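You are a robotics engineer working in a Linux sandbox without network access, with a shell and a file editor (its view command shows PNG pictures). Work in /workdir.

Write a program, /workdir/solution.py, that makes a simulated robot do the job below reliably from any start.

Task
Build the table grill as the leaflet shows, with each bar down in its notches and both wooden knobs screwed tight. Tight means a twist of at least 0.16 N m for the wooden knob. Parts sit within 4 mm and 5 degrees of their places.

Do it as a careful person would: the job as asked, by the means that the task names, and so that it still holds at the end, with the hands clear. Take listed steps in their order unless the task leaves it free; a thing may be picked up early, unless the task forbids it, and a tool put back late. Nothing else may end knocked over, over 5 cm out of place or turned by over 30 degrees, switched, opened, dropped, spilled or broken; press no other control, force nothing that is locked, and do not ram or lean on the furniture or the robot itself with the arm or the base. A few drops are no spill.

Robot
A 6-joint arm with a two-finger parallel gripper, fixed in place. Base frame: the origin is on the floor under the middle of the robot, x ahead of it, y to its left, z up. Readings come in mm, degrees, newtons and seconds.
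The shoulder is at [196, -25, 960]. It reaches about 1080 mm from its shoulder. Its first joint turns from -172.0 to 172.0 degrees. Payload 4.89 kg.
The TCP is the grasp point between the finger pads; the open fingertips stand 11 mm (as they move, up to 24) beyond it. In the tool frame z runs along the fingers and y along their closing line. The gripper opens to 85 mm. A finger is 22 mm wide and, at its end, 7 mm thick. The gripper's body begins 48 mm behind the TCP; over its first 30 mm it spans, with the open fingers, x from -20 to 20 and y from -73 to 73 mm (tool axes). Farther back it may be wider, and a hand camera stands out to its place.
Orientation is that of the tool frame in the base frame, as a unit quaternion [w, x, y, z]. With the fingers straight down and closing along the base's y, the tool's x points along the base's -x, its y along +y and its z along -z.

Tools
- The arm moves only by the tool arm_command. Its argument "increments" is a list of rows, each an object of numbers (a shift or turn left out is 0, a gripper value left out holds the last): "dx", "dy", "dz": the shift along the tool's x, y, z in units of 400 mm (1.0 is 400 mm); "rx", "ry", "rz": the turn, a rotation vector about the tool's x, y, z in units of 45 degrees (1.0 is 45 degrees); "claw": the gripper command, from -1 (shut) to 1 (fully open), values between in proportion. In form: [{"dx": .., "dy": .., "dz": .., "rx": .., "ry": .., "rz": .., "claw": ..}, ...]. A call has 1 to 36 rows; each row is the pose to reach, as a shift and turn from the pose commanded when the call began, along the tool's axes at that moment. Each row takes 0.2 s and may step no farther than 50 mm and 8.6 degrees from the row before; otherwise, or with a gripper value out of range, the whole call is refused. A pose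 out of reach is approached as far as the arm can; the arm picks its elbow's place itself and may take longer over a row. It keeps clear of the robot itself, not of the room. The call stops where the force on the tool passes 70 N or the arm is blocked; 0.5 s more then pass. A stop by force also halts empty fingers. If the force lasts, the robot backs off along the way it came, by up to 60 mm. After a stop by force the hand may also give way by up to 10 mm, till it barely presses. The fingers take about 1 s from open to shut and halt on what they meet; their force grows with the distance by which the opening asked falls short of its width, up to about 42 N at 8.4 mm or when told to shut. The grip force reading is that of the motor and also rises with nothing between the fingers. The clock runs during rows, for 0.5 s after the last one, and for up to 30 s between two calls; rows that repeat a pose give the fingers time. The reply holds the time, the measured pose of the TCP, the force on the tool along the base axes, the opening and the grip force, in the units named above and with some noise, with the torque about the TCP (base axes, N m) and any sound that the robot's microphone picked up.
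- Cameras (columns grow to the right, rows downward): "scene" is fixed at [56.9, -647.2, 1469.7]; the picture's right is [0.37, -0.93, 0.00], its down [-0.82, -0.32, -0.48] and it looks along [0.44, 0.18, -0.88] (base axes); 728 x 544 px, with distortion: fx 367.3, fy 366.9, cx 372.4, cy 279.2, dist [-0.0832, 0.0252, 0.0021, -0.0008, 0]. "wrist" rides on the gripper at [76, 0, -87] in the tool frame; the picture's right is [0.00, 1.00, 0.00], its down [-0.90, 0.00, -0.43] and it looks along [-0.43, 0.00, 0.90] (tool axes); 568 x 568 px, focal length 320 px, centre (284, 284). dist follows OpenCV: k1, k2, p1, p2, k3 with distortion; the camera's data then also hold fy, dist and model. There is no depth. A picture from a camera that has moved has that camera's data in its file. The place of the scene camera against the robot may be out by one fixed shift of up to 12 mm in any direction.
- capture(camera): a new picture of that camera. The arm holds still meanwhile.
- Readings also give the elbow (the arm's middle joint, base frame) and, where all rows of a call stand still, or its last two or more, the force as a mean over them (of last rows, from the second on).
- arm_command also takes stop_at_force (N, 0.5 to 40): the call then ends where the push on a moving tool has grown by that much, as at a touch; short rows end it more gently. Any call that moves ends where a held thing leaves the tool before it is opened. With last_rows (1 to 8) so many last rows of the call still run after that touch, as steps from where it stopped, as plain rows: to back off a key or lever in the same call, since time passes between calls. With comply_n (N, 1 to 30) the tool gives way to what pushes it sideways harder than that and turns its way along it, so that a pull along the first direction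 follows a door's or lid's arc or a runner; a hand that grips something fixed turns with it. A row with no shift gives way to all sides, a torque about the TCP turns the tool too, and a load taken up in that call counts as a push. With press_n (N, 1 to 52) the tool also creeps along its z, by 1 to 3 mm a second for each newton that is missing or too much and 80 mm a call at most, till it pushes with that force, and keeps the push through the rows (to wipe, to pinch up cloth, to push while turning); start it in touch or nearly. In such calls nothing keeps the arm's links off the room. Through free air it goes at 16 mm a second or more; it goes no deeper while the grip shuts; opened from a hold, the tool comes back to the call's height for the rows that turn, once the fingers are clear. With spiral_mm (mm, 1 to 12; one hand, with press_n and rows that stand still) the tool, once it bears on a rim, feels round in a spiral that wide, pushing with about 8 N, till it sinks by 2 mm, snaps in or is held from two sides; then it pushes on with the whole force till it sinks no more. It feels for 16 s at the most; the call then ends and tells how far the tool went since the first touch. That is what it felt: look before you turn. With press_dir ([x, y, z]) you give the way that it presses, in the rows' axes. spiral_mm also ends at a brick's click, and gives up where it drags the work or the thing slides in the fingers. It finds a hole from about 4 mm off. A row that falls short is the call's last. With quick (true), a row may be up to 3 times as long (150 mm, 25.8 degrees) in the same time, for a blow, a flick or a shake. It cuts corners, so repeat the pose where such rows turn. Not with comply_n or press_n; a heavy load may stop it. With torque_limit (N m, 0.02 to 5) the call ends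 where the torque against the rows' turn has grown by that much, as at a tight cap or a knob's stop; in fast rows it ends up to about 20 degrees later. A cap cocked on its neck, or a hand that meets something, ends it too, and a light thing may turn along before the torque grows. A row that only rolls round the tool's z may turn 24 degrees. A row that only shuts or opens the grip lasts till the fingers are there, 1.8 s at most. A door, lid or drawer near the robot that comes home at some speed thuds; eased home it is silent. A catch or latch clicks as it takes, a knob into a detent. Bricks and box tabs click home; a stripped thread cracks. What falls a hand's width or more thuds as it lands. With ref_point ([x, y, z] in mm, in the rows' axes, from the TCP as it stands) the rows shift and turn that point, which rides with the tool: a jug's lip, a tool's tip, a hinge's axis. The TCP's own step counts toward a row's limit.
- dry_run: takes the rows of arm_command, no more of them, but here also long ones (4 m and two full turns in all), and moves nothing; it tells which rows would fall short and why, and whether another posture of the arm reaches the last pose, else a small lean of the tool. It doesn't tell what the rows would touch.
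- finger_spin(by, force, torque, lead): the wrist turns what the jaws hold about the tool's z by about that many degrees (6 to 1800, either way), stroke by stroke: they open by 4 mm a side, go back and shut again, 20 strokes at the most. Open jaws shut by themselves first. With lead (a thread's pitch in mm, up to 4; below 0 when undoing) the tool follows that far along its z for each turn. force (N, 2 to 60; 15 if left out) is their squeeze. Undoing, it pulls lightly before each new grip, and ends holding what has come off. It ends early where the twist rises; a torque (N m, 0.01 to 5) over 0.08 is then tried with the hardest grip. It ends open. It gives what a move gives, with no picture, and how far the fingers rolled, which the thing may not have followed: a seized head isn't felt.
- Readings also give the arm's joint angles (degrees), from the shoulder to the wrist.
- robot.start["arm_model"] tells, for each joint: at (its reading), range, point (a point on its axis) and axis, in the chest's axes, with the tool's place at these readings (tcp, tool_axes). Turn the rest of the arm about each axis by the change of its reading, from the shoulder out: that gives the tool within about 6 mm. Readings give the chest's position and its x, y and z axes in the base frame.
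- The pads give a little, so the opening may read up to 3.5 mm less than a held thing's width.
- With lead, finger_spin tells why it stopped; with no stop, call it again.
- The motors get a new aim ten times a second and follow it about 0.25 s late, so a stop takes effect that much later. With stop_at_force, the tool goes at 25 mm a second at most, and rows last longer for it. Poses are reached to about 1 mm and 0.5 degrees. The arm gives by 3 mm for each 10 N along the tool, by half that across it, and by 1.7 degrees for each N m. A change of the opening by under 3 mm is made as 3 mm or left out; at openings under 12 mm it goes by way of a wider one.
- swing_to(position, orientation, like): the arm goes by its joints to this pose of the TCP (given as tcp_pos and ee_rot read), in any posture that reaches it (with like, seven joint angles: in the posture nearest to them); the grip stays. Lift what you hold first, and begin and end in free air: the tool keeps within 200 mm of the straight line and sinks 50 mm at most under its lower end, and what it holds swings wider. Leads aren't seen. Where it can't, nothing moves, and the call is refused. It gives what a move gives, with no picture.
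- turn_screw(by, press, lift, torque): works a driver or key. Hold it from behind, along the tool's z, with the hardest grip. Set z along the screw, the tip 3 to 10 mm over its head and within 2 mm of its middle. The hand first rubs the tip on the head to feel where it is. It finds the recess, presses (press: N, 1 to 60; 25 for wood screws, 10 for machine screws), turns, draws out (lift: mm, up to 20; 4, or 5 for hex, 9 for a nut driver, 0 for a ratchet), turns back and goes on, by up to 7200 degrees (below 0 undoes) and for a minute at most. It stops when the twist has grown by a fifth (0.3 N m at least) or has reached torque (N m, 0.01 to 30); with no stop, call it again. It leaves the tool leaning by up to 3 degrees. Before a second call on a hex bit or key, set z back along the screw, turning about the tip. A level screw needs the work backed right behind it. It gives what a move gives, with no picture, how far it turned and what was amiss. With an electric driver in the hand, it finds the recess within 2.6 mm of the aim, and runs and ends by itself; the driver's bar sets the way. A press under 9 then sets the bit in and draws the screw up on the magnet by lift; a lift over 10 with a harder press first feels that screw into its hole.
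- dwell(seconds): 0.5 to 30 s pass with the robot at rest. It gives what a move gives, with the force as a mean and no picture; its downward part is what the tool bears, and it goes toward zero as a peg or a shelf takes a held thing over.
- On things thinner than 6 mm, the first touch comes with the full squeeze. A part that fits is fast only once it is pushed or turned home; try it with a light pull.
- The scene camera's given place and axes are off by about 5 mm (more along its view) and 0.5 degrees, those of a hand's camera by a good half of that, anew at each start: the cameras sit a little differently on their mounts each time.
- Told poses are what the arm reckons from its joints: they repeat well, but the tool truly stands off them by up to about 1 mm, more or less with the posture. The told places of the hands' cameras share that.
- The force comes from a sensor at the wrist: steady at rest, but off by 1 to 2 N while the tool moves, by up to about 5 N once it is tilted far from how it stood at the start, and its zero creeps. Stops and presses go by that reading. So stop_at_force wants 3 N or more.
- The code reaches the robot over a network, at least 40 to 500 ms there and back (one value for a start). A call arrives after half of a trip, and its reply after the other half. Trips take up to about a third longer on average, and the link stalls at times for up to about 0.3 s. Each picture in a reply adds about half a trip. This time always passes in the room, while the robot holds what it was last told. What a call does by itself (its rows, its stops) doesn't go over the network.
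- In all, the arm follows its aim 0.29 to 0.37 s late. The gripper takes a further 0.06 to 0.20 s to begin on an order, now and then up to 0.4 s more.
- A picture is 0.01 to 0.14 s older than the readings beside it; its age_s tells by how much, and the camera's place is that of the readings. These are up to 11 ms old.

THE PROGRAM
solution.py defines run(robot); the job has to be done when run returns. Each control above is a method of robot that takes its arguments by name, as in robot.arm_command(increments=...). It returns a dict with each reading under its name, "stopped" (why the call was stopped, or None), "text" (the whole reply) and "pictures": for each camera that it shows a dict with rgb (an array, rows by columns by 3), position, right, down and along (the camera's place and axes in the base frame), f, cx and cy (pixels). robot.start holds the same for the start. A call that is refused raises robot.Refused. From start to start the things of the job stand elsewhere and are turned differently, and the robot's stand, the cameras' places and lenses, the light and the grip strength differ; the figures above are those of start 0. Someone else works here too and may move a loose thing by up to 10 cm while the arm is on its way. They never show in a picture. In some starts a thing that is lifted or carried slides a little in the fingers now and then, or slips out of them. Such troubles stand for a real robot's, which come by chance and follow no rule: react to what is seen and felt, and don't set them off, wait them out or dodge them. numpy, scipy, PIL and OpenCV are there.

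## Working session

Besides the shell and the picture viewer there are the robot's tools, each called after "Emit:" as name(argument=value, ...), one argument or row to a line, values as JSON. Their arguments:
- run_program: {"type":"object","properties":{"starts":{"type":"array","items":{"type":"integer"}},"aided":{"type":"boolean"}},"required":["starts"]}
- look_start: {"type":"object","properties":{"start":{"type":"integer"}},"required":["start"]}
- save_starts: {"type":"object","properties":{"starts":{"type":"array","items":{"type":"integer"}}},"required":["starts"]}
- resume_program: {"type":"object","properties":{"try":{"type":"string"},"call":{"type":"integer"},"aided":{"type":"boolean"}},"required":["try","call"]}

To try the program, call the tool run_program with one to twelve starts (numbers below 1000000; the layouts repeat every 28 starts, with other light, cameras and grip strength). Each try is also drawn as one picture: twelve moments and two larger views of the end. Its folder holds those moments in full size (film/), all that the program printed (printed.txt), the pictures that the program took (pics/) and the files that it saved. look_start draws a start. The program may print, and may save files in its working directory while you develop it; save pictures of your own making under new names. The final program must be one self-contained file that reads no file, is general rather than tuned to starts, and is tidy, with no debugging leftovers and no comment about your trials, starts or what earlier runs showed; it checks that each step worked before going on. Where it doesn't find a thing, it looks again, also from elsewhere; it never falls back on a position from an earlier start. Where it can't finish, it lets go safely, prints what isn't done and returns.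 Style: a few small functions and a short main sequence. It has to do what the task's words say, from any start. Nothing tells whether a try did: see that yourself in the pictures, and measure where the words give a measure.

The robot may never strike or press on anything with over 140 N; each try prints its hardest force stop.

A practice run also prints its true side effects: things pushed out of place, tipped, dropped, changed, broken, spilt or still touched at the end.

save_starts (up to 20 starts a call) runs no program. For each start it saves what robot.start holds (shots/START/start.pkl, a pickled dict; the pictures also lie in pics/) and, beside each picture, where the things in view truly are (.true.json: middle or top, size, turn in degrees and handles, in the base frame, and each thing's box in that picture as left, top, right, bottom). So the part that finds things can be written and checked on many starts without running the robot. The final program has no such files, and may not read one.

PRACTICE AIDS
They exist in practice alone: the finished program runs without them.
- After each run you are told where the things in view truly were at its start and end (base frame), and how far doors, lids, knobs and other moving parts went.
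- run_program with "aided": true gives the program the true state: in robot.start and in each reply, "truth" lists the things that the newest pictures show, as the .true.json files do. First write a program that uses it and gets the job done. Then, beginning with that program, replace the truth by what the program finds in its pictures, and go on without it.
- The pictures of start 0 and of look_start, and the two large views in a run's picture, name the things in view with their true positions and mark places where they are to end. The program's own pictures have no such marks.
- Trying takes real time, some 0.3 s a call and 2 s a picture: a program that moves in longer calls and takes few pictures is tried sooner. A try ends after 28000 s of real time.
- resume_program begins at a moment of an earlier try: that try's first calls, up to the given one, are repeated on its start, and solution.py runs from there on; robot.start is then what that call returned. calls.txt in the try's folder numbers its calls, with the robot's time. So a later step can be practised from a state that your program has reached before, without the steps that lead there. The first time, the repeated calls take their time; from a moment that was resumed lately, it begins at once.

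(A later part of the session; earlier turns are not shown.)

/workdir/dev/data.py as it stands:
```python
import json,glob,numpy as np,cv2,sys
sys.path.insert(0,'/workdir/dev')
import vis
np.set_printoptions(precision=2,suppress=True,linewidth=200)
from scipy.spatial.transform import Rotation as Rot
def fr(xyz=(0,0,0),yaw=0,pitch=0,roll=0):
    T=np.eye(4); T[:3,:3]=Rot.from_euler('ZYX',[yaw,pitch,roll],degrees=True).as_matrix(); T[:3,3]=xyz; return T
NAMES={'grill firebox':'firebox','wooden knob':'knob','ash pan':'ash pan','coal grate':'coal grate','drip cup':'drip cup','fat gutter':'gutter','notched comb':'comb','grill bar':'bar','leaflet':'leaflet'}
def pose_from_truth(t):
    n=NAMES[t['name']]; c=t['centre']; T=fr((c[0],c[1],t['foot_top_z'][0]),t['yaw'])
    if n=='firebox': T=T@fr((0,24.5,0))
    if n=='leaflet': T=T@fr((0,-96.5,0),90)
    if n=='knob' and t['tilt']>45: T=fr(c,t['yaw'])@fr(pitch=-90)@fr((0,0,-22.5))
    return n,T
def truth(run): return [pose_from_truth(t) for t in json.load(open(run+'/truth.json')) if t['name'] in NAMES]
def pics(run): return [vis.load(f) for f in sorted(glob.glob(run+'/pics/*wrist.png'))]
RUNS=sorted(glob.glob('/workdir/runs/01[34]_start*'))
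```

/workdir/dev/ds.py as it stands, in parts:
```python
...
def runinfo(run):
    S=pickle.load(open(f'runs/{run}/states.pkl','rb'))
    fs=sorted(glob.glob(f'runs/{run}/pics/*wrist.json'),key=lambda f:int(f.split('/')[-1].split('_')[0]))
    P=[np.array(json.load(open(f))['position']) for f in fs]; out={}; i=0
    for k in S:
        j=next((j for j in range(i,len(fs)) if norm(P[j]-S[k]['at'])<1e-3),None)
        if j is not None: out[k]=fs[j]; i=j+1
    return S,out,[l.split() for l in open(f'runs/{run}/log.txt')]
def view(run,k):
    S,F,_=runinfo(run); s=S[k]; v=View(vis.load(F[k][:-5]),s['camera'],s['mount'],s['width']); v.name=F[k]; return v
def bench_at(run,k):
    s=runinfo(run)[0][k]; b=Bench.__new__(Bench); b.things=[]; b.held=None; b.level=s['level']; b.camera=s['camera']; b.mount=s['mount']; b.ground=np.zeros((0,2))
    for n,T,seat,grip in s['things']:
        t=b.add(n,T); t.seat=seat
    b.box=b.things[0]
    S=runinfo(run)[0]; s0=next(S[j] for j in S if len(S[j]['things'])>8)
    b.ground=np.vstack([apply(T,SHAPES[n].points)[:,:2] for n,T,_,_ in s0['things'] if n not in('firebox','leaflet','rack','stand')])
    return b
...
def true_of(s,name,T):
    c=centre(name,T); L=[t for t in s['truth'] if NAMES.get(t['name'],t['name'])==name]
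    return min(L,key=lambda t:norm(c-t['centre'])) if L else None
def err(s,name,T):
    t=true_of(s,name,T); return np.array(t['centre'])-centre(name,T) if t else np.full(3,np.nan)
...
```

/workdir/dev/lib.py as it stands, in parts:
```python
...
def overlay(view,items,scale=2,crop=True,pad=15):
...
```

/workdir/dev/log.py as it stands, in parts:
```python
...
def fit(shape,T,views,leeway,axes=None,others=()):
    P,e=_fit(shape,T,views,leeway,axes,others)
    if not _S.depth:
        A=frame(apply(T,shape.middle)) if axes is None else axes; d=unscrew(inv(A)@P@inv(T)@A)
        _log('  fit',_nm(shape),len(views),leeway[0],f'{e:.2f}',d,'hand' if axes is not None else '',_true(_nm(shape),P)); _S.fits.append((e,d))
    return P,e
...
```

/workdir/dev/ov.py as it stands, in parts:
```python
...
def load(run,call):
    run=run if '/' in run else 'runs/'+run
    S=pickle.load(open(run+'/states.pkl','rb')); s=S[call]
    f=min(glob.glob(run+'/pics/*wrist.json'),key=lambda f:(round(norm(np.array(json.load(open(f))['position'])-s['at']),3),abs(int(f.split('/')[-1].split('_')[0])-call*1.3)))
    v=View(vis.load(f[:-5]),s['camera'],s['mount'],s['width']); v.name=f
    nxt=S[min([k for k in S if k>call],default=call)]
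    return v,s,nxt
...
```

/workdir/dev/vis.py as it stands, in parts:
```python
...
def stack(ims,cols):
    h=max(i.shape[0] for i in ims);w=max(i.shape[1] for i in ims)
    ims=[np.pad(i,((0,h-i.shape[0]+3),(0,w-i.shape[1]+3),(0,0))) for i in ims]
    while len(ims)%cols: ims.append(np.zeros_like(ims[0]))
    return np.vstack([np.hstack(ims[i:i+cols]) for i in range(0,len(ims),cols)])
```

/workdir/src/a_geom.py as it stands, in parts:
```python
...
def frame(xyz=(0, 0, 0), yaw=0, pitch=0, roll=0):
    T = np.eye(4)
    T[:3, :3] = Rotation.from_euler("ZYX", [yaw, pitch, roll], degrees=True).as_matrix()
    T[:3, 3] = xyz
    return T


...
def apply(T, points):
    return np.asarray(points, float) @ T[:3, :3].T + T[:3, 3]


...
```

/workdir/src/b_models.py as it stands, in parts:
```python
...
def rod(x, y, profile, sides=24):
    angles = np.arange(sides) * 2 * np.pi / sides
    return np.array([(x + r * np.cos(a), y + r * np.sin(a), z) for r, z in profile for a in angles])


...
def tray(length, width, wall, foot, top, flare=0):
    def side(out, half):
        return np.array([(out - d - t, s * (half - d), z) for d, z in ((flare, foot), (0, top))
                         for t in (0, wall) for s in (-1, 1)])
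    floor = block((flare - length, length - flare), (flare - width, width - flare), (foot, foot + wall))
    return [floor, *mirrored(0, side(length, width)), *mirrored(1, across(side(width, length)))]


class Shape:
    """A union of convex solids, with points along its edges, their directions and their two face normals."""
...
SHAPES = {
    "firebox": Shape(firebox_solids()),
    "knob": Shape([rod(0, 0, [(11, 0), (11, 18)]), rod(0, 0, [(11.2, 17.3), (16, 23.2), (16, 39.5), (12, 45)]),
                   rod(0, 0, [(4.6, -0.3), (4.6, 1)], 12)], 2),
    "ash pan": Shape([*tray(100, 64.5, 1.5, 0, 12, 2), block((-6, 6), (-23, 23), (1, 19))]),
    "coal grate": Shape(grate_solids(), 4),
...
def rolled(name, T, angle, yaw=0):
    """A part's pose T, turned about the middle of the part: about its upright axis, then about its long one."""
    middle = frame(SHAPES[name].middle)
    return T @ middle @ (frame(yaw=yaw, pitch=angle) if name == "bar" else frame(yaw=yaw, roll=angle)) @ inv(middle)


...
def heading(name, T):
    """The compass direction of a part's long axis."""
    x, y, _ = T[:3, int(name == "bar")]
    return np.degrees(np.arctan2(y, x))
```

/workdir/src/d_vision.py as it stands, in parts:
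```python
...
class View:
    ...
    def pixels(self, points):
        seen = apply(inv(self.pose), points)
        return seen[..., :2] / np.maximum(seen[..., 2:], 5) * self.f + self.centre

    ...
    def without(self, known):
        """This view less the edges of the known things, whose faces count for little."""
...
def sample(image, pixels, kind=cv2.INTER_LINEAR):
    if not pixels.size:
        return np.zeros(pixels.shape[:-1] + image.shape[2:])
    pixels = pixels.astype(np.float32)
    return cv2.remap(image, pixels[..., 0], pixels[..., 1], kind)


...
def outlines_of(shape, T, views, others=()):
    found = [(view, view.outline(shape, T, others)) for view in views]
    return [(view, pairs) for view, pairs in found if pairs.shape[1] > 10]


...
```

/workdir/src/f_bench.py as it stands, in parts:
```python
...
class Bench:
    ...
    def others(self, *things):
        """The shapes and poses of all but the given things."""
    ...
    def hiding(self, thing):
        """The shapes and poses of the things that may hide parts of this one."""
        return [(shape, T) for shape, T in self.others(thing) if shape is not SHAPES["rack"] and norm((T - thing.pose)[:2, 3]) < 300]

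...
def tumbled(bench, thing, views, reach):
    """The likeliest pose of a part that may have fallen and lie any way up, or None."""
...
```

```bash
cd /workdir && cat dev/mk.sh dev/log.py dev/br.sh dev/inject.py dev/ds.py dev/ov.py dev/sub.py dev/resume.py; ls runs | tail -30
```

```text
cd /workdir; cat src/*.py dev/log.py > solution.py; cd /tmp && python3 -c "import sys; sys.path.insert(0,'/workdir'); import solution"

# ---- dev logging
from types import SimpleNamespace
import time as _time, pickle as _pickle, json as _json
np.set_printoptions(precision=1,suppress=True,linewidth=200)
_f=open('log.txt','w',buffering=1); _S=SimpleNamespace(n=0,t=0,truth=[],depth=0,bench=None,pic=0,w=85,states={},fits=[])
_NAMES={'grill firebox':'firebox','wooden knob':'knob','fat gutter':'gutter','notched comb':'comb','grill bar':'bar'}
def _log(*a): print(f'{_S.n:3d} {_S.t:4.0f}',*a,file=_f)
_g=open('brief.txt','w',buffering=1)
def _b(x): _g.write(x+' '); _g.flush()
def _v(v): return ','.join('%.0f'%x for x in np.round(v)+0.)
def _nm(sh): return next((k for k,v in SHAPES.items() if v is sh),'?')
def _mid(name,T): return apply(T,(0,0,11.5) if name=='bar' else SHAPES[name].middle)
def _truth(name,T):
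    c=_mid(name,T); L=[t for t in _S.truth if _NAMES.get(t['name'],t['name'])==name]
    return min(L,key=lambda t:norm(c-t['centre'])) if L else None
def _true(name,T):
    t=_truth(name,T); return f"true{np.array(t['centre'])-_mid(name,T)} tilt{t['tilt']}" if t else ''
class _R:
    def __init__(s,r): s.r=r; s.start=r.start; s.Refused=r.Refused
    def __getattr__(s,k):
        fn=getattr(s.r,k)
        def call(**a):
            r=fn(**a); _S.n+=1; _S.t=r.get('time',_S.t)
            if k=='capture':
                _S.truth=r.get('truth',[]); B=_S.bench
                if B: _S.states[_S.n]=dict(width=B.arm.reply['opening'],box=None if B.box is None else B.box.pose,things=[(t.name,t.pose.copy(),t.seat,t.grip if t is B.held else None) for t in B.things],mount=B.mount,camera=B.camera,level=B.level,truth=_S.truth,at=r['pictures']['wrist']['position']); _pickle.dump(_S.states,open('states.pkl','wb'))
            else:
                extra={x:v for x,v in a.items() if x not in('increments','press_dir','force','lead')}
                odd=[l for l in r['text'].split('\n') if any(w in l for w in('sound','reach','heard'))]
                if extra or r['stopped'] or odd or (k=='arm_command' and len(a['increments'])==2 and abs(r['opening']-_S.w)>1): _log('   ',k[:6],*(f'{x[:6]}={v}' for x,v in extra.items()),np.array(r['tcp_pos']),'F',np.array(r['wrist_force']),'Mz',r['moment'][2],'w',r['opening'],(r['stopped'] or '')[11:40],*[o[:200] for o in odd],*[x[-22:] for x in r['text'].split('\n') if 'first touch' in x])
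                if 'spiral_mm' in a: _b('SP'+''.join(x.split(':')[1].replace(' ','') for x in r['text'].split('\n') if 'first touch' in x))
                if 'torque_limit' in a: _b(f"Mz{r['moment'][2]}")
                if odd: _b(f'[{_S.n} '+odd[0][:60]+']')
                if r['stopped'] and (not extra or 'left the' in r['stopped']): _b(f'[{_S.n} '+r['stopped'][8:45]+' '+_v(r['tcp_pos'])+']')
            _S.w=r.get('opening',_S.w)
            return r
        return call
_fit=fit
def fit(shape,T,views,leeway,axes=None,others=()):
    P,e=_fit(shape,T,views,leeway,axes,others)
    if not _S.depth:
        A=frame(apply(T,shape.middle)) if axes is None else axes; d=unscrew(inv(A)@P@inv(T)@A)
        _log('  fit',_nm(shape),len(views),leeway[0],f'{e:.2f}',d,'hand' if axes is not None else '',_true(_nm(shape),P)); _S.fits.append((e,d))
    return P,e
def _wrap(name,quiet=False,show=None,before=None):
    fn=globals()[name]
    def w(*a,**k):
        if before: before(*a)
        if not show: _log(name,*[x if isinstance(x,str) else getattr(x,'name','') for x in a[1:]])
        _S.depth+=quiet; t=_time.process_time()
        try: r=fn(*a,**k)
        except Mishap as m:
            if not getattr(m,'told',0): m.told=1; _b(f'!!{_S.n} {m}'); _log('!! MISHAP',name,m)
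            raise
        finally: _S.depth-=quiet
        if show and not _S.depth: _log(name,show(r,*a),f'cpu{_time.process_time()-t:.0f}')
        return r
    globals()[name]=w
_lean=lambda T:'%.0f'%np.degrees(np.arccos(-T[2,2]*.99999))
_tag=lambda x:(lambda *a:_b(x))
_wrap('find',True,lambda r,b,n,*a:n+' '+' '.join(_true(n,T) for T in r))
_wrap('find_firebox',True,lambda r,b:_true('firebox',b.box.pose)+f' level {b.level:.1f}')
_wrap('tumbled',True,lambda r,b,t,v,*a:(lambda x:_b("TUM"+x[4:]) or x)('none' if r is None else ",".join(_true(t.name,r).split()).replace("[,","[").replace(",]","]")+'/%.0f'%np.degrees(np.arccos(r[2,2]*.9999))))
_wrap('sight',False,lambda r,b,t:(r or _b('unseen'),f'{t.name} {r} '+_true(t.name,t.pose))[1])
_wrap('survey',True,lambda r,b,*a:(missing(b) and _b(str(missing(b))) or '')+' '.join(t.name[:4]+str(t.pose[:2,3].round().astype(int)) for t in b.things),_tag('SURVEY'))
_wrap('detour',False,lambda r,b,t,g:f'{t.name} goals {len(g)} found {bool(r)}',_tag('DETOUR'))
_wrap('hop',False,lambda r,*a:_b('HOP'*r) or str(r)); _wrap('haul',before=_tag('HAUL')); _wrap('seek',before=_tag('SEEK')); _wrap('find_holder',True,lambda r,b,n,v:str(b.loose(HOLDERS[n])[0].pose[:2,3]))
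_wrap('take',before=lambda b,t,g,T:(g.cost>=40 and _b(f'COST{g.cost:.0f}')) or _log(f'  grasp {GRASPS[t.name].index(g)} w{g.width} lean {_lean(T)} slant {np.degrees(np.arcsin(T[2,1])):.0f} q6 {joints(T,180)[5]:.0f}'))
_wrap('build_in',before=lambda b,n,s:_b(f'\n{_S.n} {n.split()[-1]}:'))
_wrap('set_down',before=_tag('SETDOWN'))
for _n in ('put','tighten','inspect'): _wrap(_n)
_th=take_hold
def take_hold(b,n,g,T):
    if n.name=='firebox': _b('DRAG')
    return _th(b,n,g,T)
_in=inspect
def inspect(b,t):
    _S.fits=[]
    try: _in(b,t)
    finally:
        F=_S.fits
        if F and F[0][0]<.55: _b(f'B{F[0][0]*100:.0f}')
        for (a,_),(c,d) in zip(F[1::2],F[2::2]):
            if a<.48 or c>a+.04: _b(f'V{a*100:.0f}/{c*100:.0f}({_v(d)})')
_sg=see_grip
def see_grip(bench,view):
    th=bench.held; N=view.tcp@inv(th.grasp.pose); t=_truth(th.name,N)
    if t:
        d=(np.array(t['centre'])-_mid(th.name,N))@view.tcp[:3,:3]; dt=t['tilt']-np.degrees(np.arccos(N[2,2]*.99999)); _log('  in hand true',d,round(dt))
        if norm(d)>3 or abs(dt)>2: _b(f'T({_v(d)};{dt:.0f})')
    g0=th.grip; _S.fits=[]; _sg(bench,view); (a,_),(c,d)=_S.fits[0],_S.fits[-1]
    if th.grip is not g0 or c>a+.04: _b(('SLID' if th.grip is not g0 else 'H')+f'{a*100:.0f}/{c*100:.0f}({_v(d)})')
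_lo=lower
def lower(bench,seat):
    _S.fits=[]; r=_lo(bench,seat)
    if _S.fits: _b('SITS%.0f/%.0f'%(_S.fits[0][0]*100,_S.fits[1][0]*100))
    return r
_lg=let_go
def let_go(bench,w):
    if bench.held:
        z=(inv(bench.box.pose)@bench.arm.pose@bench.held.grip)[2,3]; _log('  let go at z',round(z,1)); _b(f'z{z:.1f}')
    return _lg(bench,w)
_init=Bench.__init__
def _i(s,r): _init(s,r); _S.bench=s
Bench.__init__=_i
_run=run
def run(robot):
    try: _run(_R(robot))
    except SystemExit: print('aborted')
    finally: _b(f'\nEND {_S.n} t{_S.t:.0f} cpu{_time.process_time():.0f}\n'); _log('END cpu',round(_time.process_time()))
_at=attempt; _S.lost=0
def attempt(action,bench,*d):
    n=_S.n; ok=_at(action,bench,*d)
    _S.lost=_S.lost+1 if not ok and open('brief.txt').read().endswith('grasped ') else 0
    if _S.lost>=2: _b('ABORT'); raise SystemExit
    return ok
for d in runs/$1_start*; do echo "== $d"; grep -vE '^[0-9]+ [a-z]+: (SP\[[^]]*\] )?(z[0-9.]+ )?(Mz-0\.[23][0-9]? )?$' $d/brief.txt | grep -v '^ *$' | cut -c1-${2:-230}; done

# ---- dev: deliberate drops.  DROPS: name -> list per take of None or (height, roll, shift towards firebox)
def _inject(DROPS, first, last=99):
    global take, get_bearings
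    old, gb = take, get_bearings
    STEPS[:] = [STEPS[i] for i in first] if isinstance(first, list) else STEPS[first:last]
    def get_bearings(b):
        gb(b); draw_firebox(b)
    def take(b, t, g, T):
        plan = DROPS.get(t.name, [])
        d = plan.pop(0) if plan and not getattr(t, 'dropped', 0) else None
        if d is None: return old(b, t, g, T)
        t.dropped = 1; arm = b.arm; h, roll, out = d; rng = np.random.default_rng(int(abs(b.box.pose[0, 3]) * 1000))
        grab(b, t, g, T); P = arm.aim @ t.grip
        side = P[:3, int(t.name != 'bar')] * (1, 1, 0)
        ref = b.loose('rack')[0].pose if t.name == 'bar' else b.box.pose
        sgn = np.sign(side @ (ref - P)[:3, 3]) * (-1 if t.name == 'bar' else 1)
        opts = [frame(side * sgn * out + (0, 0, h)) @ rolled(t.name, P, a) for a in (roll, -roll)]
        Q = max(opts, key=lambda Q: Q[:3, 2] @ side * sgn) @ inv(t.grip)
        arm.move(raised(arm.aim, max(h, 70))); arm.move(raised(Q, max(70 - h, 0))); arm.move(Q)
        arm.follow([Q, Q], g.width + 30); arm.move(backed(Q, 40)); arm.move(raised(arm.aim, 40)); arm.grip(0); _b('DROPPED')
        raise Mishap('dropped on purpose')
from lib import *
import pickle,re,functools
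np.set_printoptions(precision=1,suppress=True,linewidth=200)
NAMES={'grill firebox':'firebox','wooden knob':'knob','fat gutter':'gutter','notched comb':'comb','grill bar':'bar'}
@functools.lru_cache(None)
def runinfo(run):
    S=pickle.load(open(f'runs/{run}/states.pkl','rb'))
    fs=sorted(glob.glob(f'runs/{run}/pics/*wrist.json'),key=lambda f:int(f.split('/')[-1].split('_')[0]))
    P=[np.array(json.load(open(f))['position']) for f in fs]; out={}; i=0
    for k in S:
        j=next((j for j in range(i,len(fs)) if norm(P[j]-S[k]['at'])<1e-3),None)
        if j is not None: out[k]=fs[j]; i=j+1
    return S,out,[l.split() for l in open(f'runs/{run}/log.txt')]
def view(run,k):
    S,F,_=runinfo(run); s=S[k]; v=View(vis.load(F[k][:-5]),s['camera'],s['mount'],s['width']); v.name=F[k]; return v
def bench_at(run,k):
    s=runinfo(run)[0][k]; b=Bench.__new__(Bench); b.things=[]; b.held=None; b.level=s['level']; b.camera=s['camera']; b.mount=s['mount']; b.ground=np.zeros((0,2))
    for n,T,seat,grip in s['things']:
        t=b.add(n,T); t.seat=seat
    b.box=b.things[0]
    S=runinfo(run)[0]; s0=next(S[j] for j in S if len(S[j]['things'])>8)
    b.ground=np.vstack([apply(T,SHAPES[n].points)[:,:2] for n,T,_,_ in s0['things'] if n not in('firebox','leaflet','rack','stand')])
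    return b
def centre(name,T): return apply(T,(0,0,11.5) if name=='bar' else SHAPES[name].middle)
def true_of(s,name,T):
    c=centre(name,T); L=[t for t in s['truth'] if NAMES.get(t['name'],t['name'])==name]
    return min(L,key=lambda t:norm(c-t['centre'])) if L else None
def err(s,name,T):
    t=true_of(s,name,T); return np.array(t['centre'])-centre(name,T) if t else np.full(3,np.nan)
RUNS=[f'024_start{s}' for s in (0,1,5,6,7,12,16,22)]+['020_start10','020_start18']
# usage: ov.py scale cols run:call[:names][:full] ...   overlays the state known after that capture
from lib import *
import pickle
def load(run,call):
    run=run if '/' in run else 'runs/'+run
    S=pickle.load(open(run+'/states.pkl','rb')); s=S[call]
    f=min(glob.glob(run+'/pics/*wrist.json'),key=lambda f:(round(norm(np.array(json.load(open(f))['position'])-s['at']),3),abs(int(f.split('/')[-1].split('_')[0])-call*1.3)))
    v=View(vis.load(f[:-5]),s['camera'],s['mount'],s['width']); v.name=f
    nxt=S[min([k for k in S if k>call],default=call)]
    return v,s,nxt
if __name__=='__main__':
    ims=[]
    for a in sys.argv[3:]:
        run,call,*rest=a.split(':'); v,s,nxt=load(run,int(call)); names=rest[0].split(',') if rest else []
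        items=[]
        for i,(n,T,seat,grip) in enumerate(s['things']):
            if n.split()[-1] not in names: continue
            if i<len(nxt['things']) and nxt['things'][i][0]==n:
                if grip is not None and nxt['things'][i][3] is not None: grip=nxt['things'][i][3]
                if grip is None and seat is None and nxt['things'][i][2] is None and nxt['things'][i][3] is None: T=nxt['things'][i][1]
            items.append((SHAPES[n],v.tcp@grip if grip is not None else nxt['box']@seat if seat is not None else T))
        im=overlay(v,items,float(sys.argv[1]),crop=len(rest)==1 and bool(items)); cv2.putText(im,f'{run[9:]}:{call}',(4,16),0,.5,(0,255,255),1); ims.append(im)
    cv2.imwrite('dev/t.png',vis.stack(ims,int(sys.argv[2])))
def sub(f,a,b):
    f='/workdir/src/'+f if '/' not in f else f
    s=open(f).read(); assert a in s,(f,a); open(f,'w').write(s.replace(a,b,1))
def cut(f,a,b,new):
    f='/workdir/src/'+f if '/' not in f else f
    s=open(f).read(); i=s.index(a); j=s.index(b,i) if b else len(s); open(f,'w').write(s[:i]+new+s[j:])
# usage: resume.py run capture_call step  -> solution.py that restores the bench from that state and goes on at STEPS[step]
import sys,pickle,subprocess,numpy as np
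run,call,step=sys.argv[1],int(sys.argv[2]),int(sys.argv[3])
s=pickle.load(open(f'runs/{run}/states.pkl','rb'))[call]
subprocess.run(['sh','dev/mk.sh'])
L=lambda a:'None' if a is None else 'np.array(%r)'%np.round(a,9).tolist()
code=f'''
_run2=run
def run(robot):
    robot.start['pictures']=dict(wrist=dict(right=(1,0,0),down=(0,1,0),along=(0,0,1),position=(0,0,0))); _run2(robot)
def find_firebox(bench):
    global survey
    bench.mount,bench.camera,bench.level={L(s['mount'])},{L(s['camera'])},{s['level']}
    for n,T,seat in [{','.join('(%r,%s,%s)'%(n,L(T),L(seat)) for n,T,seat,_ in s['things'])}]:
        t=bench.add(n,T); t.seat=seat
        if seat is not None: t.seat=min((S for m,S in STEPS if m==n),key=lambda S:norm(S-seat)); t.checked=True
        if n not in('firebox','leaflet'): bench.ground=np.r_[bench.ground,apply(T,SHAPES[n].points)[:,:2]]
    bench.box=bench.things[0]; del STEPS[:{step}]
    old=survey
    def survey(*a):
        global survey
        survey=old
'''
open('solution.py','a').write(code)
024_start6
024_start7
025_start0
025_start1
025_start12
025_start14
025_start16
025_start26
026_start12
027_start12
028_start12
029_start12
030_start12
031_start12
032_start1
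032_start14
032_start16
032_start2
032_start26
032_start7
033_start0
033_start12
033_start22
033_start5
034_start14
035_start14
036_start0
036_start22
036_start5
036_start7
```

```bash
cd /workdir && sh dev/br.sh 036 400; sh dev/br.sh 032 200
```

```text
== runs/036_start0
SURVEY 
28 gutter: DROPPED !!43 dropped on purpose 
43 gutter: TUM true[-0.53.1-0.7]tilt0/82 DETOUR COST100 !!55 the jaws missed the gutter 
55 gutter: TUM true[0.81.-0.2]tilt0/3 T(3,0,0;1) z67.5 
80 comb: DROPPED !!95 dropped on purpose 
95 comb: TUM true[0.61.70.4]tilt0/1 SP[-5.2,-2.1,-0.7] z57.4 
139 bar: z33.0 HOP 
150 bar: DROPPED !!165 dropped on purpose 
165 bar: TUM true[1.81.1-0.2]tilt0/3 SLID61/86(1,-1,-2,0,0,0) z102.1 
188 bar: z32.0 HOP 
199 bar: DROPPED !!214 dropped on purpose 
214 bar: TUM true[1.91.6-0.3]tilt50/52 z101.9 
237 bar: z32.3 HOP 
END 268 t689 cpu225
== runs/036_start22
SURVEY DRAG 
39 gutter: DROPPED !!54 dropped on purpose 
54 gutter: TUM true[0.80.6-1.3]tilt0/1 SLID71/84(-1,-1,3,0,0,0) z70.4 !!81 the gutter isn't in its seat V73/83(-1,1,6,2,-1,0) V68/80(-1,1,5,3,0,0) 
81 gutter: TUM true[0.3-0.91.9]tilt3/84 DETOUR COST100 !!93 the jaws missed the gutter 
93 gutter: TUM true[0.9-0.3-1.4]tilt3/3 T(1,0,3;1) SLID66/90(-2,-1,6,0,0,0) z65.7 !!123 the gutter isn't in its seat V72/85(-1,2,5,3,-1,0) V59/81(-1,2,5,3,0,0) 
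123 gutter: TUM true[-0.5-0.2.7]tilt3/84 DETOUR COST100 !!134 the hand met something above the gutter 
134 gutter: TUM true[0.6-0.2-0.9]tilt3/3 T(2,0,3;1) SLID62/87(-2,-1,6,0,-1,0) z66.1 !!162 the gutter isn't in its seat V75/85(-1,1,6,2,-1,0) V72/82(-1,1,5,2,0,0) 
162 gutter: TUM true[0.70.31.7]tilt3/88 DETOUR COST100 !!175 the jaws missed the gutter 
END 178 t610 cpu319
== runs/036_start5
SURVEY 
28 gutter: DROPPED !!43 dropped on purpose 
43 gutter: TUM true[0.40.1-0.7]tilt0/1 SP[0.5,0.0,-5.1] z67.8 
69 comb: DROPPED !!84 dropped on purpose 
84 comb: TUM true[0.5-0.5-0.]tilt97/98 DETOUR COST148 [97 in row 7: the held thing left the too 648,356,794] SETDOWN z56.0 
104 comb: TUM none unseen SEEK TUM none TUM true[297.884.6-101.1]tilt0/164 TUM none unseen !!171 the firebox isn't where it was 
171 comb: SETDOWN z6.2 TUM none unseen SEEK TUM true[-192.4758.2-24.1]tilt97/177 TUM none unseen TUM none TUM true[0.6-0.10.1]tilt97/98 DETOUR COST148 [239 in row 6: the held thing left the too 645,357,795] SETDOWN z55.7 
246 comb: TUM none unseen SEEK TUM true[0.7-0.4-0.4]tilt0/1 TUM true[0.1-0.40.]tilt97/98 DETOUR COST148 [283 in row 5: the held thing left the too 644,356,793] SETDOWN z55.8 
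290 comb: TUM none unseen SEEK TUM none TUM true[0.6-0.-0.1]tilt0/1 TUM true[0.8-0.8-0.3]tilt97/98 DETOUR COST148 [345 in row 6: the held thing left the too 643,356,794] SETDOWN z56.3 
352 comb: TUM none unseen SEEK TUM true[1.-0.7-0.3]tilt0/1 TUM true[0.2-0.70.2]tilt97/98 DETOUR COST148 [389 in row 6: the held thing left the too 639,358,794] SETDOWN z55.9 
396 comb: TUM none unseen SEEK TUM true[0.1-0.8-0.4]tilt0/1 TUM true[0.5-0.1-0.]tilt97/98 DETOUR COST148 [433 in row 6: the held thing left the too 637,358,795] SETDOWN z55.7 
440 comb: TUM none unseen SEEK TUM true[0.2-0.7-0.5]tilt0/1 TUM true[0.8-0.70.2]tilt97/98 DETOUR COST148 [477 in row 5: the held thing left the too 638,359,835] !!477 the comb didn't come up 
477 comb: TUM true[0.8-0.10.5]tilt90/89 DETOUR COST148 [489 in row 1: the held thing left the too 637,367,777] !!489 the jaws missed the comb 
END 492 t1779 cpu739
== runs/036_start7
SURVEY DRAG 
39 gutter: [52 out of reach, approached as far as the arm can: row 1 (row 1] DROPPED !!54 dropped on purpose 
54 gutter: TUM true[0.11.8-0.5]tilt0/1 [67 in row 6: the held thing left the too 685,-171,887] !!67 the gutter didn't come up 
67 gutter: TUM true[-0.81.6-0.4]tilt0/2 !!77 the gutter has moved 
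77 gutter: TUM true[0.12.-1.]tilt0/1 TUM true[-0.2.-0.4]tilt0/2 T(2,-2,-1;-0) z67.2 
106 comb: DROPPED !!121 dropped on purpose 
121 comb: TUM true[0.22.2-0.6]tilt90/91 DETOUR SLID73/81(-2,-1,-4,0,1,0) !!147 the firebox isn't where it was 
147 comb: SETDOWN z6.8 TUM true[-1.1.5-0.8]tilt0/1 SP[-1.1,1.7,-4.2] z58.6 
178 comb: DETOUR !!181 no comb could be found and grasped 
181 comb: DETOUR !!184 no comb could be found and grasped ABORT 
END 184 t634 cpu250
== runs/032_start1
SURVEY 
62 knob: !!68 the knob has moved 
68 knob: TUM4 z71.5 Mz-0.29 
105 pan: T(2,0,5;-0) SLID49/89(1,-1,0,0,0,0) z32.8 
144 cup: SP[1.4,1.3,-0.2] z28.4 V84/90(0,0,2,-1,0,5) 
168 gutter: [177 in row 8: the held thing left the too 660,-219,946] !!177 the gutter didn't come up 
177 gutter: TUM27 T(2,-2,1;180) z68.6 
200 comb: T(2,-2,1;-0) z61.5 
219 comb: T(2,-2,2;-0) z64.0 V39/46(-1,1,0,2,6,1) V47/47(1,0,0,0,0,0) 
373 bar: T(2,0,7;5) z103.2 
END 412 t1203 cpu102
== runs/032_start14
SURVEY 
28 knob: DRAG SP[-1.5,0.6,-8.3] z73.8 Mz-0.24 
74 knob: T(-3,-2,1;-0) SLID69/80(0,-1,0,0,0,0) SP[-0.5,0.3,-7.0] z71.7 Mz-0.3 
129 grate: DETOUR !!135 the coal grate has moved 
135 grate: TUM41 DETOUR !!142 no coal grate could be found and grasped 
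142 grate: DETOUR !!145 no coal grate could be found and grasped ABORT 
END 146 t686 cpu56
== runs/032_start16
SURVEY 
28 knob: DRAG SLID81/90(-2,1,-3,0,-3,0) SP[0.0,5.9,-2.4] z72.9 Mz-0.26 
74 knob: SLID79/89(-3,1,-3,-1,1,1) z74.6 Mz-0.22 
126 grate: DETOUR SETDOWN z0.4 
140 grate: TUM81 z52.9 
182 gutter: SLID67/87(0,1,-1,0,0,0) SP[0.9,-2.6,-5.7] z67.8 
202 comb: DETOUR SP[-2.5,0.6,-0.2] z58.9 
224 comb: DETOUR !!227 no comb could be found and grasped 
227 comb: DETOUR !!230 no comb could be found and grasped ABORT 
END 231 t928 cpu102
== runs/032_start2
SURVEY 
28 knob: SLID20/79(-1,0,-7,0,-2,0) SP[-2.4,-2.8,-0.1] z75.6 Mz-0.3 
96 pan: T(2,0,3;-0) z32.9 
115 grate: T(-4,-1,2;-0) SLID66/86(-3,0,-1,0,0,0) SP[-0.1,-1.7,-15.6] z52.2 
215 bar: DETOUR z31.5 
247 bar: DETOUR z32.4 
260 bar: T(2,1,2;-0) z102.2 
279 bar: DETOUR z32.4 
311 bar: DETOUR z32.4 
343 bar: DETOUR z31.9 
356 bar: DETOUR z101.8 
377 bar: !!384 the hand met something above the bar 
384 bar: TUM77 !!395 the hand met something above the bar 
395 bar: TUM76 !!406 the hand met something above the bar 
406 bar: TUM76 !!417 the hand met something above the bar 
417 bar: TUM77 !!428 the hand met something above the bar 
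428 bar: TUM77 !!439 the hand met something above the bar 
439 bar: TUM76 !!450 the hand met something above the bar 
END 451 t1343 cpu155
== runs/032_start26
SURVEY 
40 knob: DRAG DETOUR SETDOWN z16.1 
66 knob: TUM60 DETOUR SETDOWN z16.3 
84 knob: TUM62 SLID57/79(-2,-1,-2,0,-2,0) SP[0.6,0.6,-7.6] z74.9 Mz-0.31 
254 comb: SP[-0.5,1.0,-5.3] z63.9 V46/49(-1,-1,0,0,5,-1) 
424 bar: SLID56/65(1,-1,-1,0,-2,0) z102.1 
END 444 t1292 cpu101
== runs/032_start7
SURVEY 
40 knob: DRAG DETOUR SETDOWN z15.2 
65 knob: TUM61 SP[-0.1,0.6,-7.0] z75.2 Mz-0.22 
103 knob: T(-1,-2,2;-0) z72.6 Mz-0.27 
213 comb: COST40 SP[-1.3,2.1,-4.4] z58.0 
255 bar: DETOUR z31.8 
268 bar: T(1,1,8;-2) z101.9 
287 bar: DETOUR z32.2 
319 bar: DETOUR z31.9 
392 bar: T(0,1,5;-3) z101.9 
END 431 t1337 cpu107
```

```bash
cd /workdir && cat dev/dt.py; cat dev/lib.py; grep -n "tumbled\|sight " runs/036_start0/log.txt | head; grep -n "tumbled\|sight " runs/036_start22/log.txt | head -20
```

```text
from ds import *
# usage: dt.py names  -> runs the tumbled finder on the drop data
names=sys.argv[1].split(','); ims=[]
for run in sys.argv[2:] or [f'033_start{s}' for s in (0,5,12,22)]:
    S=runinfo(run)[0]; extra=[]
    for n,src,ks,i in pickle.load(open(f'runs/{run}/drops.pkl','rb')):
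        if n.split()[-1] not in names: continue
        b=bench_at(run,ks[0]); t=b.things[i]; t.pose=src
        for m,P in extra: b.add(m,P)
        V=[view(run,k) for k in ks]; t0=time.time(); print(run[9:],n,end=' ')
        for o in b.things[1:]:
            if o is not t and o.name!='leaflet' and norm((o.pose-src)[:2,3])<250:
                P,e=b.fit(o,V,(15,15,0,0,0,7) if o.name=='stand' else (8,8,0,0,0,4)); o.pose=P if e>.42 else o.pose
        T=tumbled(b,t,V,330); e=float(T is not None); T=src if T is None else T; extra+=[(n,T)]*int(e>.45)
        L=[x for k in ks for x in S[k]['truth'] if NAMES.get(x['name'],x['name'])==n]; c=centre(n,T)
        tr=min(L,key=lambda x:norm(c-x['centre'])) if L else None
        print(f'\n     e{e:.2f} tilt{np.degrees(np.arccos(T[2,2]*.9999)):.0f}',(np.array(tr['centre'])-c,tr['tilt']) if tr else '',f'{time.time()-t0:.0f}s',flush=True)
        im=overlay(V[0],[(t.shape,T)],1.2,pad=25)[:330,:330].copy(); cv2.putText(im,f'{run[9:]}:{ks[0]}',(4,16),0,.5,(0,255,255),1); ims.append(im)
cv2.imwrite('dev/t_%s.png'%names[0],vis.stack(ims,4))
import sys,time; sys.path.insert(0,'/workdir/dev')
from data import *
import glob as _g
exec('\n'.join(open(f).read() for f in sorted(_g.glob('/workdir/src/[a-y]_*.py'))))
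CAM=np.array([[0,-.903,-.43,76],[1,0,0,0],[0,-.43,.903,-87.5],[0,0,0,1]])
def mkview(p,width=85,mount=np.eye(4)):
    v=View(p,CAM,mount,width); v.name=p['name']; return v
def overlay(view,items,scale=2,crop=True,pad=15):
    im=cv2.resize((255*(view.rgb[:,:,::-1]/255.)**.7).astype(np.uint8),None,fx=scale,fy=scale,interpolation=cv2.INTER_CUBIC); U=[]
    for k,(sh,T) in enumerate(items):
        pr=view.outline(sh,T,[])
        if not pr.shape[1]: continue
        u=view.pixels(apply(T,pr[0])); U.append(u)
        for p in (u+.5)*scale-.5: cv2.circle(im,(int(p[0]*16),int(p[1]*16)),14,[(0,255,0),(255,80,0),(255,0,255),(0,255,255)][k%4],-1,cv2.LINE_AA,4)
    if not crop or not U: return im
    U=np.vstack(U); a=np.maximum((U.min(0)-pad)*scale,0).astype(int); b=((U.max(0)+pad)*scale).astype(int)
    return im[a[1]:b[1],a[0]:b[0]]
5: 31   83 sight gutter True true[1.  0.8 0. ] tilt0 cpu0
13: 50  128 tumbled true[-0.53.1-0.7]tilt0/82 cpu15
14: 50  128 sight gutter True true[-0.5  3.1 -0.7] tilt0 cpu15
25: 64  187 tumbled true[0.81.-0.2]tilt0/3 cpu15
26: 64  187 sight gutter True true[ 0.8  1.  -0.2] tilt0 cpu15
49: 83  250 sight comb True true[1.1 1.  0. ] tilt0 cpu0
59:102  295 tumbled true[0.61.70.4]tilt0/1 cpu22
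60:102  295 sight comb True true[0.6 1.7 0.4] tilt0 cpu23
83:122  380 sight comb True true[0.4 1.3 0. ] tilt0 cpu0
111:142  432 sight bar True true[0.9 1.7 0. ] tilt0 cpu0
11: 42  112 sight gutter True true[ 0.9  0.2 -1.5] tilt0 cpu0
19: 61  163 tumbled true[0.80.6-1.3]tilt0/1 cpu16
20: 61  163 sight gutter True true[ 0.8  0.6 -1.3] tilt0 cpu16
43: 88  254 tumbled true[0.3-0.91.9]tilt3/84 cpu18
44: 88  254 sight gutter True true[ 0.3 -0.9  1.9] tilt3 cpu18
55:102  316 tumbled true[0.9-0.3-1.4]tilt3/3 cpu20
56:102  316 sight gutter True true[ 0.9 -0.3 -1.4] tilt3 cpu20
79:130  410 tumbled true[-0.5-0.2.7]tilt3/84 cpu18
80:130  410 sight gutter True true[-0.5 -0.   2.7] tilt3 cpu18
89:141  465 tumbled true[0.6-0.2-0.9]tilt3/3 cpu19
90:141  465 sight gutter True true[ 0.6 -0.2 -0.9] tilt3 cpu19
113:169  559 tumbled true[0.70.31.7]tilt3/88 cpu18
114:169  559 sight gutter True true[0.7 0.3 1.7] tilt3 cpu18
```

```bash
cd /workdir && export OMP_NUM_THREADS=1 OPENBLAS_NUM_THREADS=1 && cat > dev/g1.py <<'E'
from ds import *
ims=[]
for run,last in (('036_start0',50),('036_start22',88)):
    S=runinfo(run)[0]; ks=[k for k in S if k<=last][-3:]; nxt=min(k for k in S if k>last)
    b=bench_at(run,nxt); t=next(x for x in b.things if x.name=='gutter'); V=[view(run,k) for k in ks]
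    known=b.others(t); W=[v.without(known) for v in V]
    for a in (0,90,-90,180):
        T=rolled('gutter',t.pose,a); hid=b.hiding(t)
        T,e=fit(t.shape,T,W,(3,4,4,6,2,1),frame(apply(T,t.shape.middle),heading('gutter',T)),hid)
        L=sum(p.shape[1] for _,p in outlines_of(t.shape,T,W,hid))
        print(run,a,round(np.degrees(np.arccos(T[2,2]*.9999))),round(e,2),L,round((e-.3)*L**.75,1),err(S[last],'gutter',T))
    for v in V: ims.append(overlay(v,[(t.shape,t.pose)],1.6,pad=25)[:400,:400])
cv2.imwrite('dev/t.png',vis.stack(ims,3))
E
python3 dev/g1.py
```

```text
036_start0 0 82 0.77 1509 113.6 [-0.5  3.1 -0.7]
036_start0 90 178 0.81 1181 103.5 [ 0.8  1.5 -0.6]
036_start0 -90 4 0.76 1292 98.3 [ 0.7  1.8 -0.1]
036_start0 180 96 0.76 1260 97.7 [-0.6  3.3  0.4]
036_start22 0 84 0.67 1309 79.6 [ 0.3 -0.9  1.9]
036_start22 90 177 0.61 1209 63.8 [ 1.6 -0.5 -1.8]
036_start22 -90 3 0.64 1381 76.0 [ 1.6 -0.6 -1.8]
036_start22 180 96 0.65 1374 78.4 [ 0.3 -0.8  1.6]
```

View /workdir/dev/t.png

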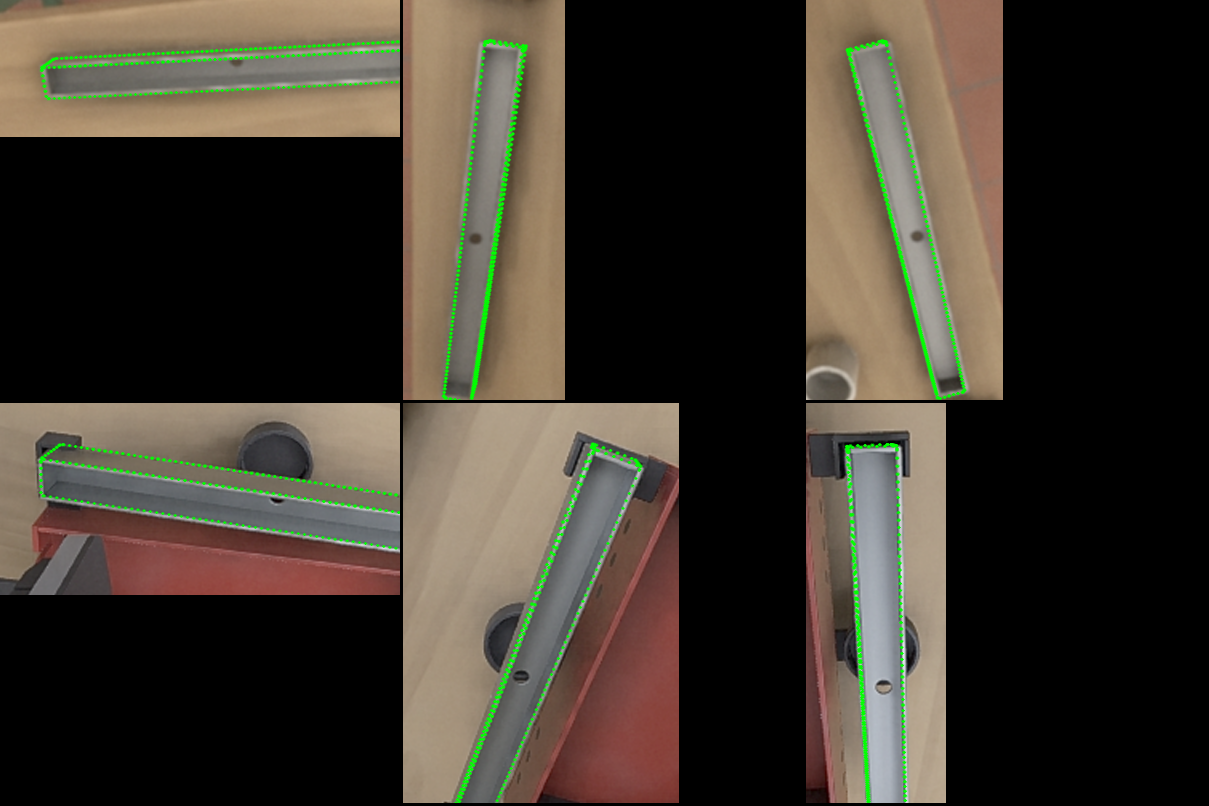

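```bash
cd /workdir && export OMP_NUM_THREADS=1 OPENBLAS_NUM_THREADS=1 && cat > dev/g2.py <<'E'
from ds import *
SHAPES['gutter']=Shape([*tray(113.5, 11, 2, 0, 19), rod(0, 0, [(4, -0.3), (4, 2.3)], 16)])
def evid(T,outl,sig,base):
    tot=0
    for view,pairs in outl:
        u=view.pixels(apply(T,pairs)); d=u[1]-u[0]
        e=sample(cv2.GaussianBlur(view.edges,(0,0),.4),u[:1])[0]; turn=2*np.arctan2(d[:,1],d[:,0])
        s=-(e[:,0]*np.cos(turn)+e[:,1]*np.sin(turn))
        dens=np.exp(-cdist(u[0],u[0],'sqeuclidean')/(2*sig*sig)).sum(1)
        rare=norm(pairs[1]-pairs[0],axis=1)
        tot+=((s-base)*rare/dens).sum()
    return tot
cases=[]
for run,lasts in (('036_start0',(50,64)),('036_start22',(61,88,102,130,141,169)),('036_start5',(50,)),('036_start7',(61,74,))):
    S=runinfo(run)[0]
    for last in lasts:
        ks=[k for k in S if k<=last][-3:]; nxt=min(k for k in S if k>last)
        b=bench_at(run,nxt); t=next(x for x in b.things if x.name=='gutter'); cases.append((run,ks,b,t))
for run in [f'033_start{s}' for s in (0,5,12,22)]:
    for n,src,ks,i in pickle.load(open(f'runs/{run}/drops.pkl','rb')):
        if n=='gutter':
            b=bench_at(run,ks[0]); t=b.things[i]; t.pose=src; T=tumbled(b,t,[view(run,k) for k in ks],330)
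            if T is not None: t.pose=T; cases.append((run,ks,b,t))
run='032_start1'; S=runinfo(run)[0]; ks=[k for k in S if k>177][:3]; b=bench_at(run,ks[0]); t=next(x for x in b.things if x.name=='gutter'); t.pose=tumbled(b,t,[view(run,k) for k in ks],330); cases.append((run,ks,b,t))
for run,ks,b,t in cases:
    t.shape=SHAPES['gutter']; V=[view(run,k) for k in ks]; S=runinfo(run)[0]
    known=b.others(t); W=[v.without(known) for v in V]; R=[]
    for a in (0,90,-90,180):
        T=rolled('gutter',t.pose,a); hid=b.hiding(t)
        T,e=fit(t.shape,T,W,(3,4,4,6,2,1),frame(apply(T,t.shape.middle),heading('gutter',T)),hid)
        o=outlines_of(t.shape,T,W,hid); L=sum(p.shape[1] for _,p in o)
        R.append((np.degrees(np.arctan2(T[2,1],T[2,2])),(e-.3)*L**.75,evid(T,o,2,.3),evid(T,o,3,.3),evid(T,o,3,.45),evid(T,o,5,.3)))
    tr=true_of(S[ks[-1]],'gutter',t.pose)['tilt']; R=np.array(R); ok=abs(abs(R[:,0])-tr)<35
    if ok.sum()>1: ok&=R[:,3]==R[ok,3].max()
    print(run,ks[-1],tr,np.round(R[ok,1:].max(0)/R[~ok,1:].max(0)*100) if ok.any() else R,R[ok,3],flush=True)
E
python3 dev/g2.py
```

```text
036_start0 50 0 [ 96. 134. 124. 126. 113.] [162.2]
036_start0 64 0 [ 98. 121. 112. 114. 104.] [158.4]
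036_start22 61 0 [117. 128. 114. 116. 106.] [162.]
036_start22 88 3 [ 96. 142. 122. 119. 108.] [145.9]
036_start22 102 3 [106. 143. 126. 141. 113.] [134.3]
036_start22 130 3 [104. 149. 131. 137. 119.] [142.7]
036_start22 141 3 [102. 143. 127. 143. 114.] [143.3]
036_start22 169 3 [ 95. 139. 124. 129. 114.] [144.9]
036_start5 50 0 [106. 136. 123. 130. 113.] [172.3]
036_start7 61 0 [114. 134. 120. 126. 111.] [169.2]
036_start7 74 0 [110. 132. 119. 125. 110.] [160.2]
033_start0 65 90 [143. 102. 101. 102. 101.] [170.6]
033_start5 79 0 [107. 131. 118. 123. 109.] [160.6]Traceback (most recent call last):
  File "/workdir/dev/g2.py", line 33, in <module>
    tr=true_of(S[ks[-1]],'gutter',t.pose)['tilt']; R=np.array(R); ok=abs(abs(R[:,0])-tr)<35
       ~~~~~~~~~~~~~~~~~~~~~~~~~~~~~~~~~~^^^^^^^^
TypeError: 'NoneType' object is not subscriptable
```

```bash
cd /workdir && export OMP_NUM_THREADS=1 OPENBLAS_NUM_THREADS=1 && python3 - <<'E'
s=open('dev/g2.py').read()
s=s.replace("for run,lasts in (('036_start0',(50,64)),('036_start22',(61,88,102,130,141,169)),('036_start5',(50,)),('036_start7',(61,74,))):","for run,lasts in ():")
s=s.replace("    tr=true_of(S[ks[-1]],'gutter',t.pose)['tilt']; R=np.array(R);","    print(np.array(R)); tr=[true_of(S[k],'gutter',t.pose) for k in ks]; tr=next((x['tilt'] for x in tr if x),-1); R=np.array(R);")
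s=s.replace("evid(T,o,3,.3),evid(T,o,3,.45),evid(T,o,5,.3)","evid(T,o,2,.45),evid(T,o,1.5,.3),evid(T,o,1.5,.45)")
open('dev/g3.py','w').write(s)
E
python3 dev/g3.py
```

```text
[[ -87.6  140.9  263.6  192.3  349.8  255. ]
 [  -1.1   86.1  238.5  146.9  351.9  219.3]
 [-164.9   85.5  202.4  112.5  267.9  146.8]
 [  91.7   98.5  259.   187.9  338.9  245.8]]
033_start0 65 90 [143. 102. 102.  99. 104.] [192.3]
[[ -3.4 117.5 277.1 188.7 413.6 283.7]
 [ 90.1  98.  204.9 130.2 283.  180.6]
 [-94.3 109.7 191.8 123.7 258.8 167. ]
 [176.8  96.7 212.4 137.4 283.  182.7]]
033_start5 79 0 [107. 130. 137. 146. 155.] [188.7]
[[ -89.5  132.2  269.3  192.1  361.3  257.5]
 [  -1.    80.3  209.9  116.3  309.   172.9]
 [-179.3   68.3  166.1   83.8  222.9  113.6]
 [  89.4  103.5  265.5  188.4  350.8  248.7]]
033_start12 79 -1 [61. 78. 61. 86. 67.] [116.3]
[[ -0.6 128.5 300.3 211.8 442.7 313.2]
 [ 91.1  96.7 219.4 149.  295.2 200.8]
 [-88.8 105.2 220.8 151.3 297.3 203.6]
 [179.8 102.  227.7 153.  301.4 202.4]]
033_start22 79 0 [122. 132. 138. 147. 154.] [211.8]
[[179.7 131.3 302.7 221.9 408.7 299.5]
 [-80.1  82.6 135.5  56.9 180.   73.9]
 [ 88.8  93.2 150.4  73.9 203.  100.2]
 [ -0.3  77.9 174.6  77.6 257.4 114.7]]
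032_start1 184 180 [141. 173. 286. 159. 261.] [221.9]
```

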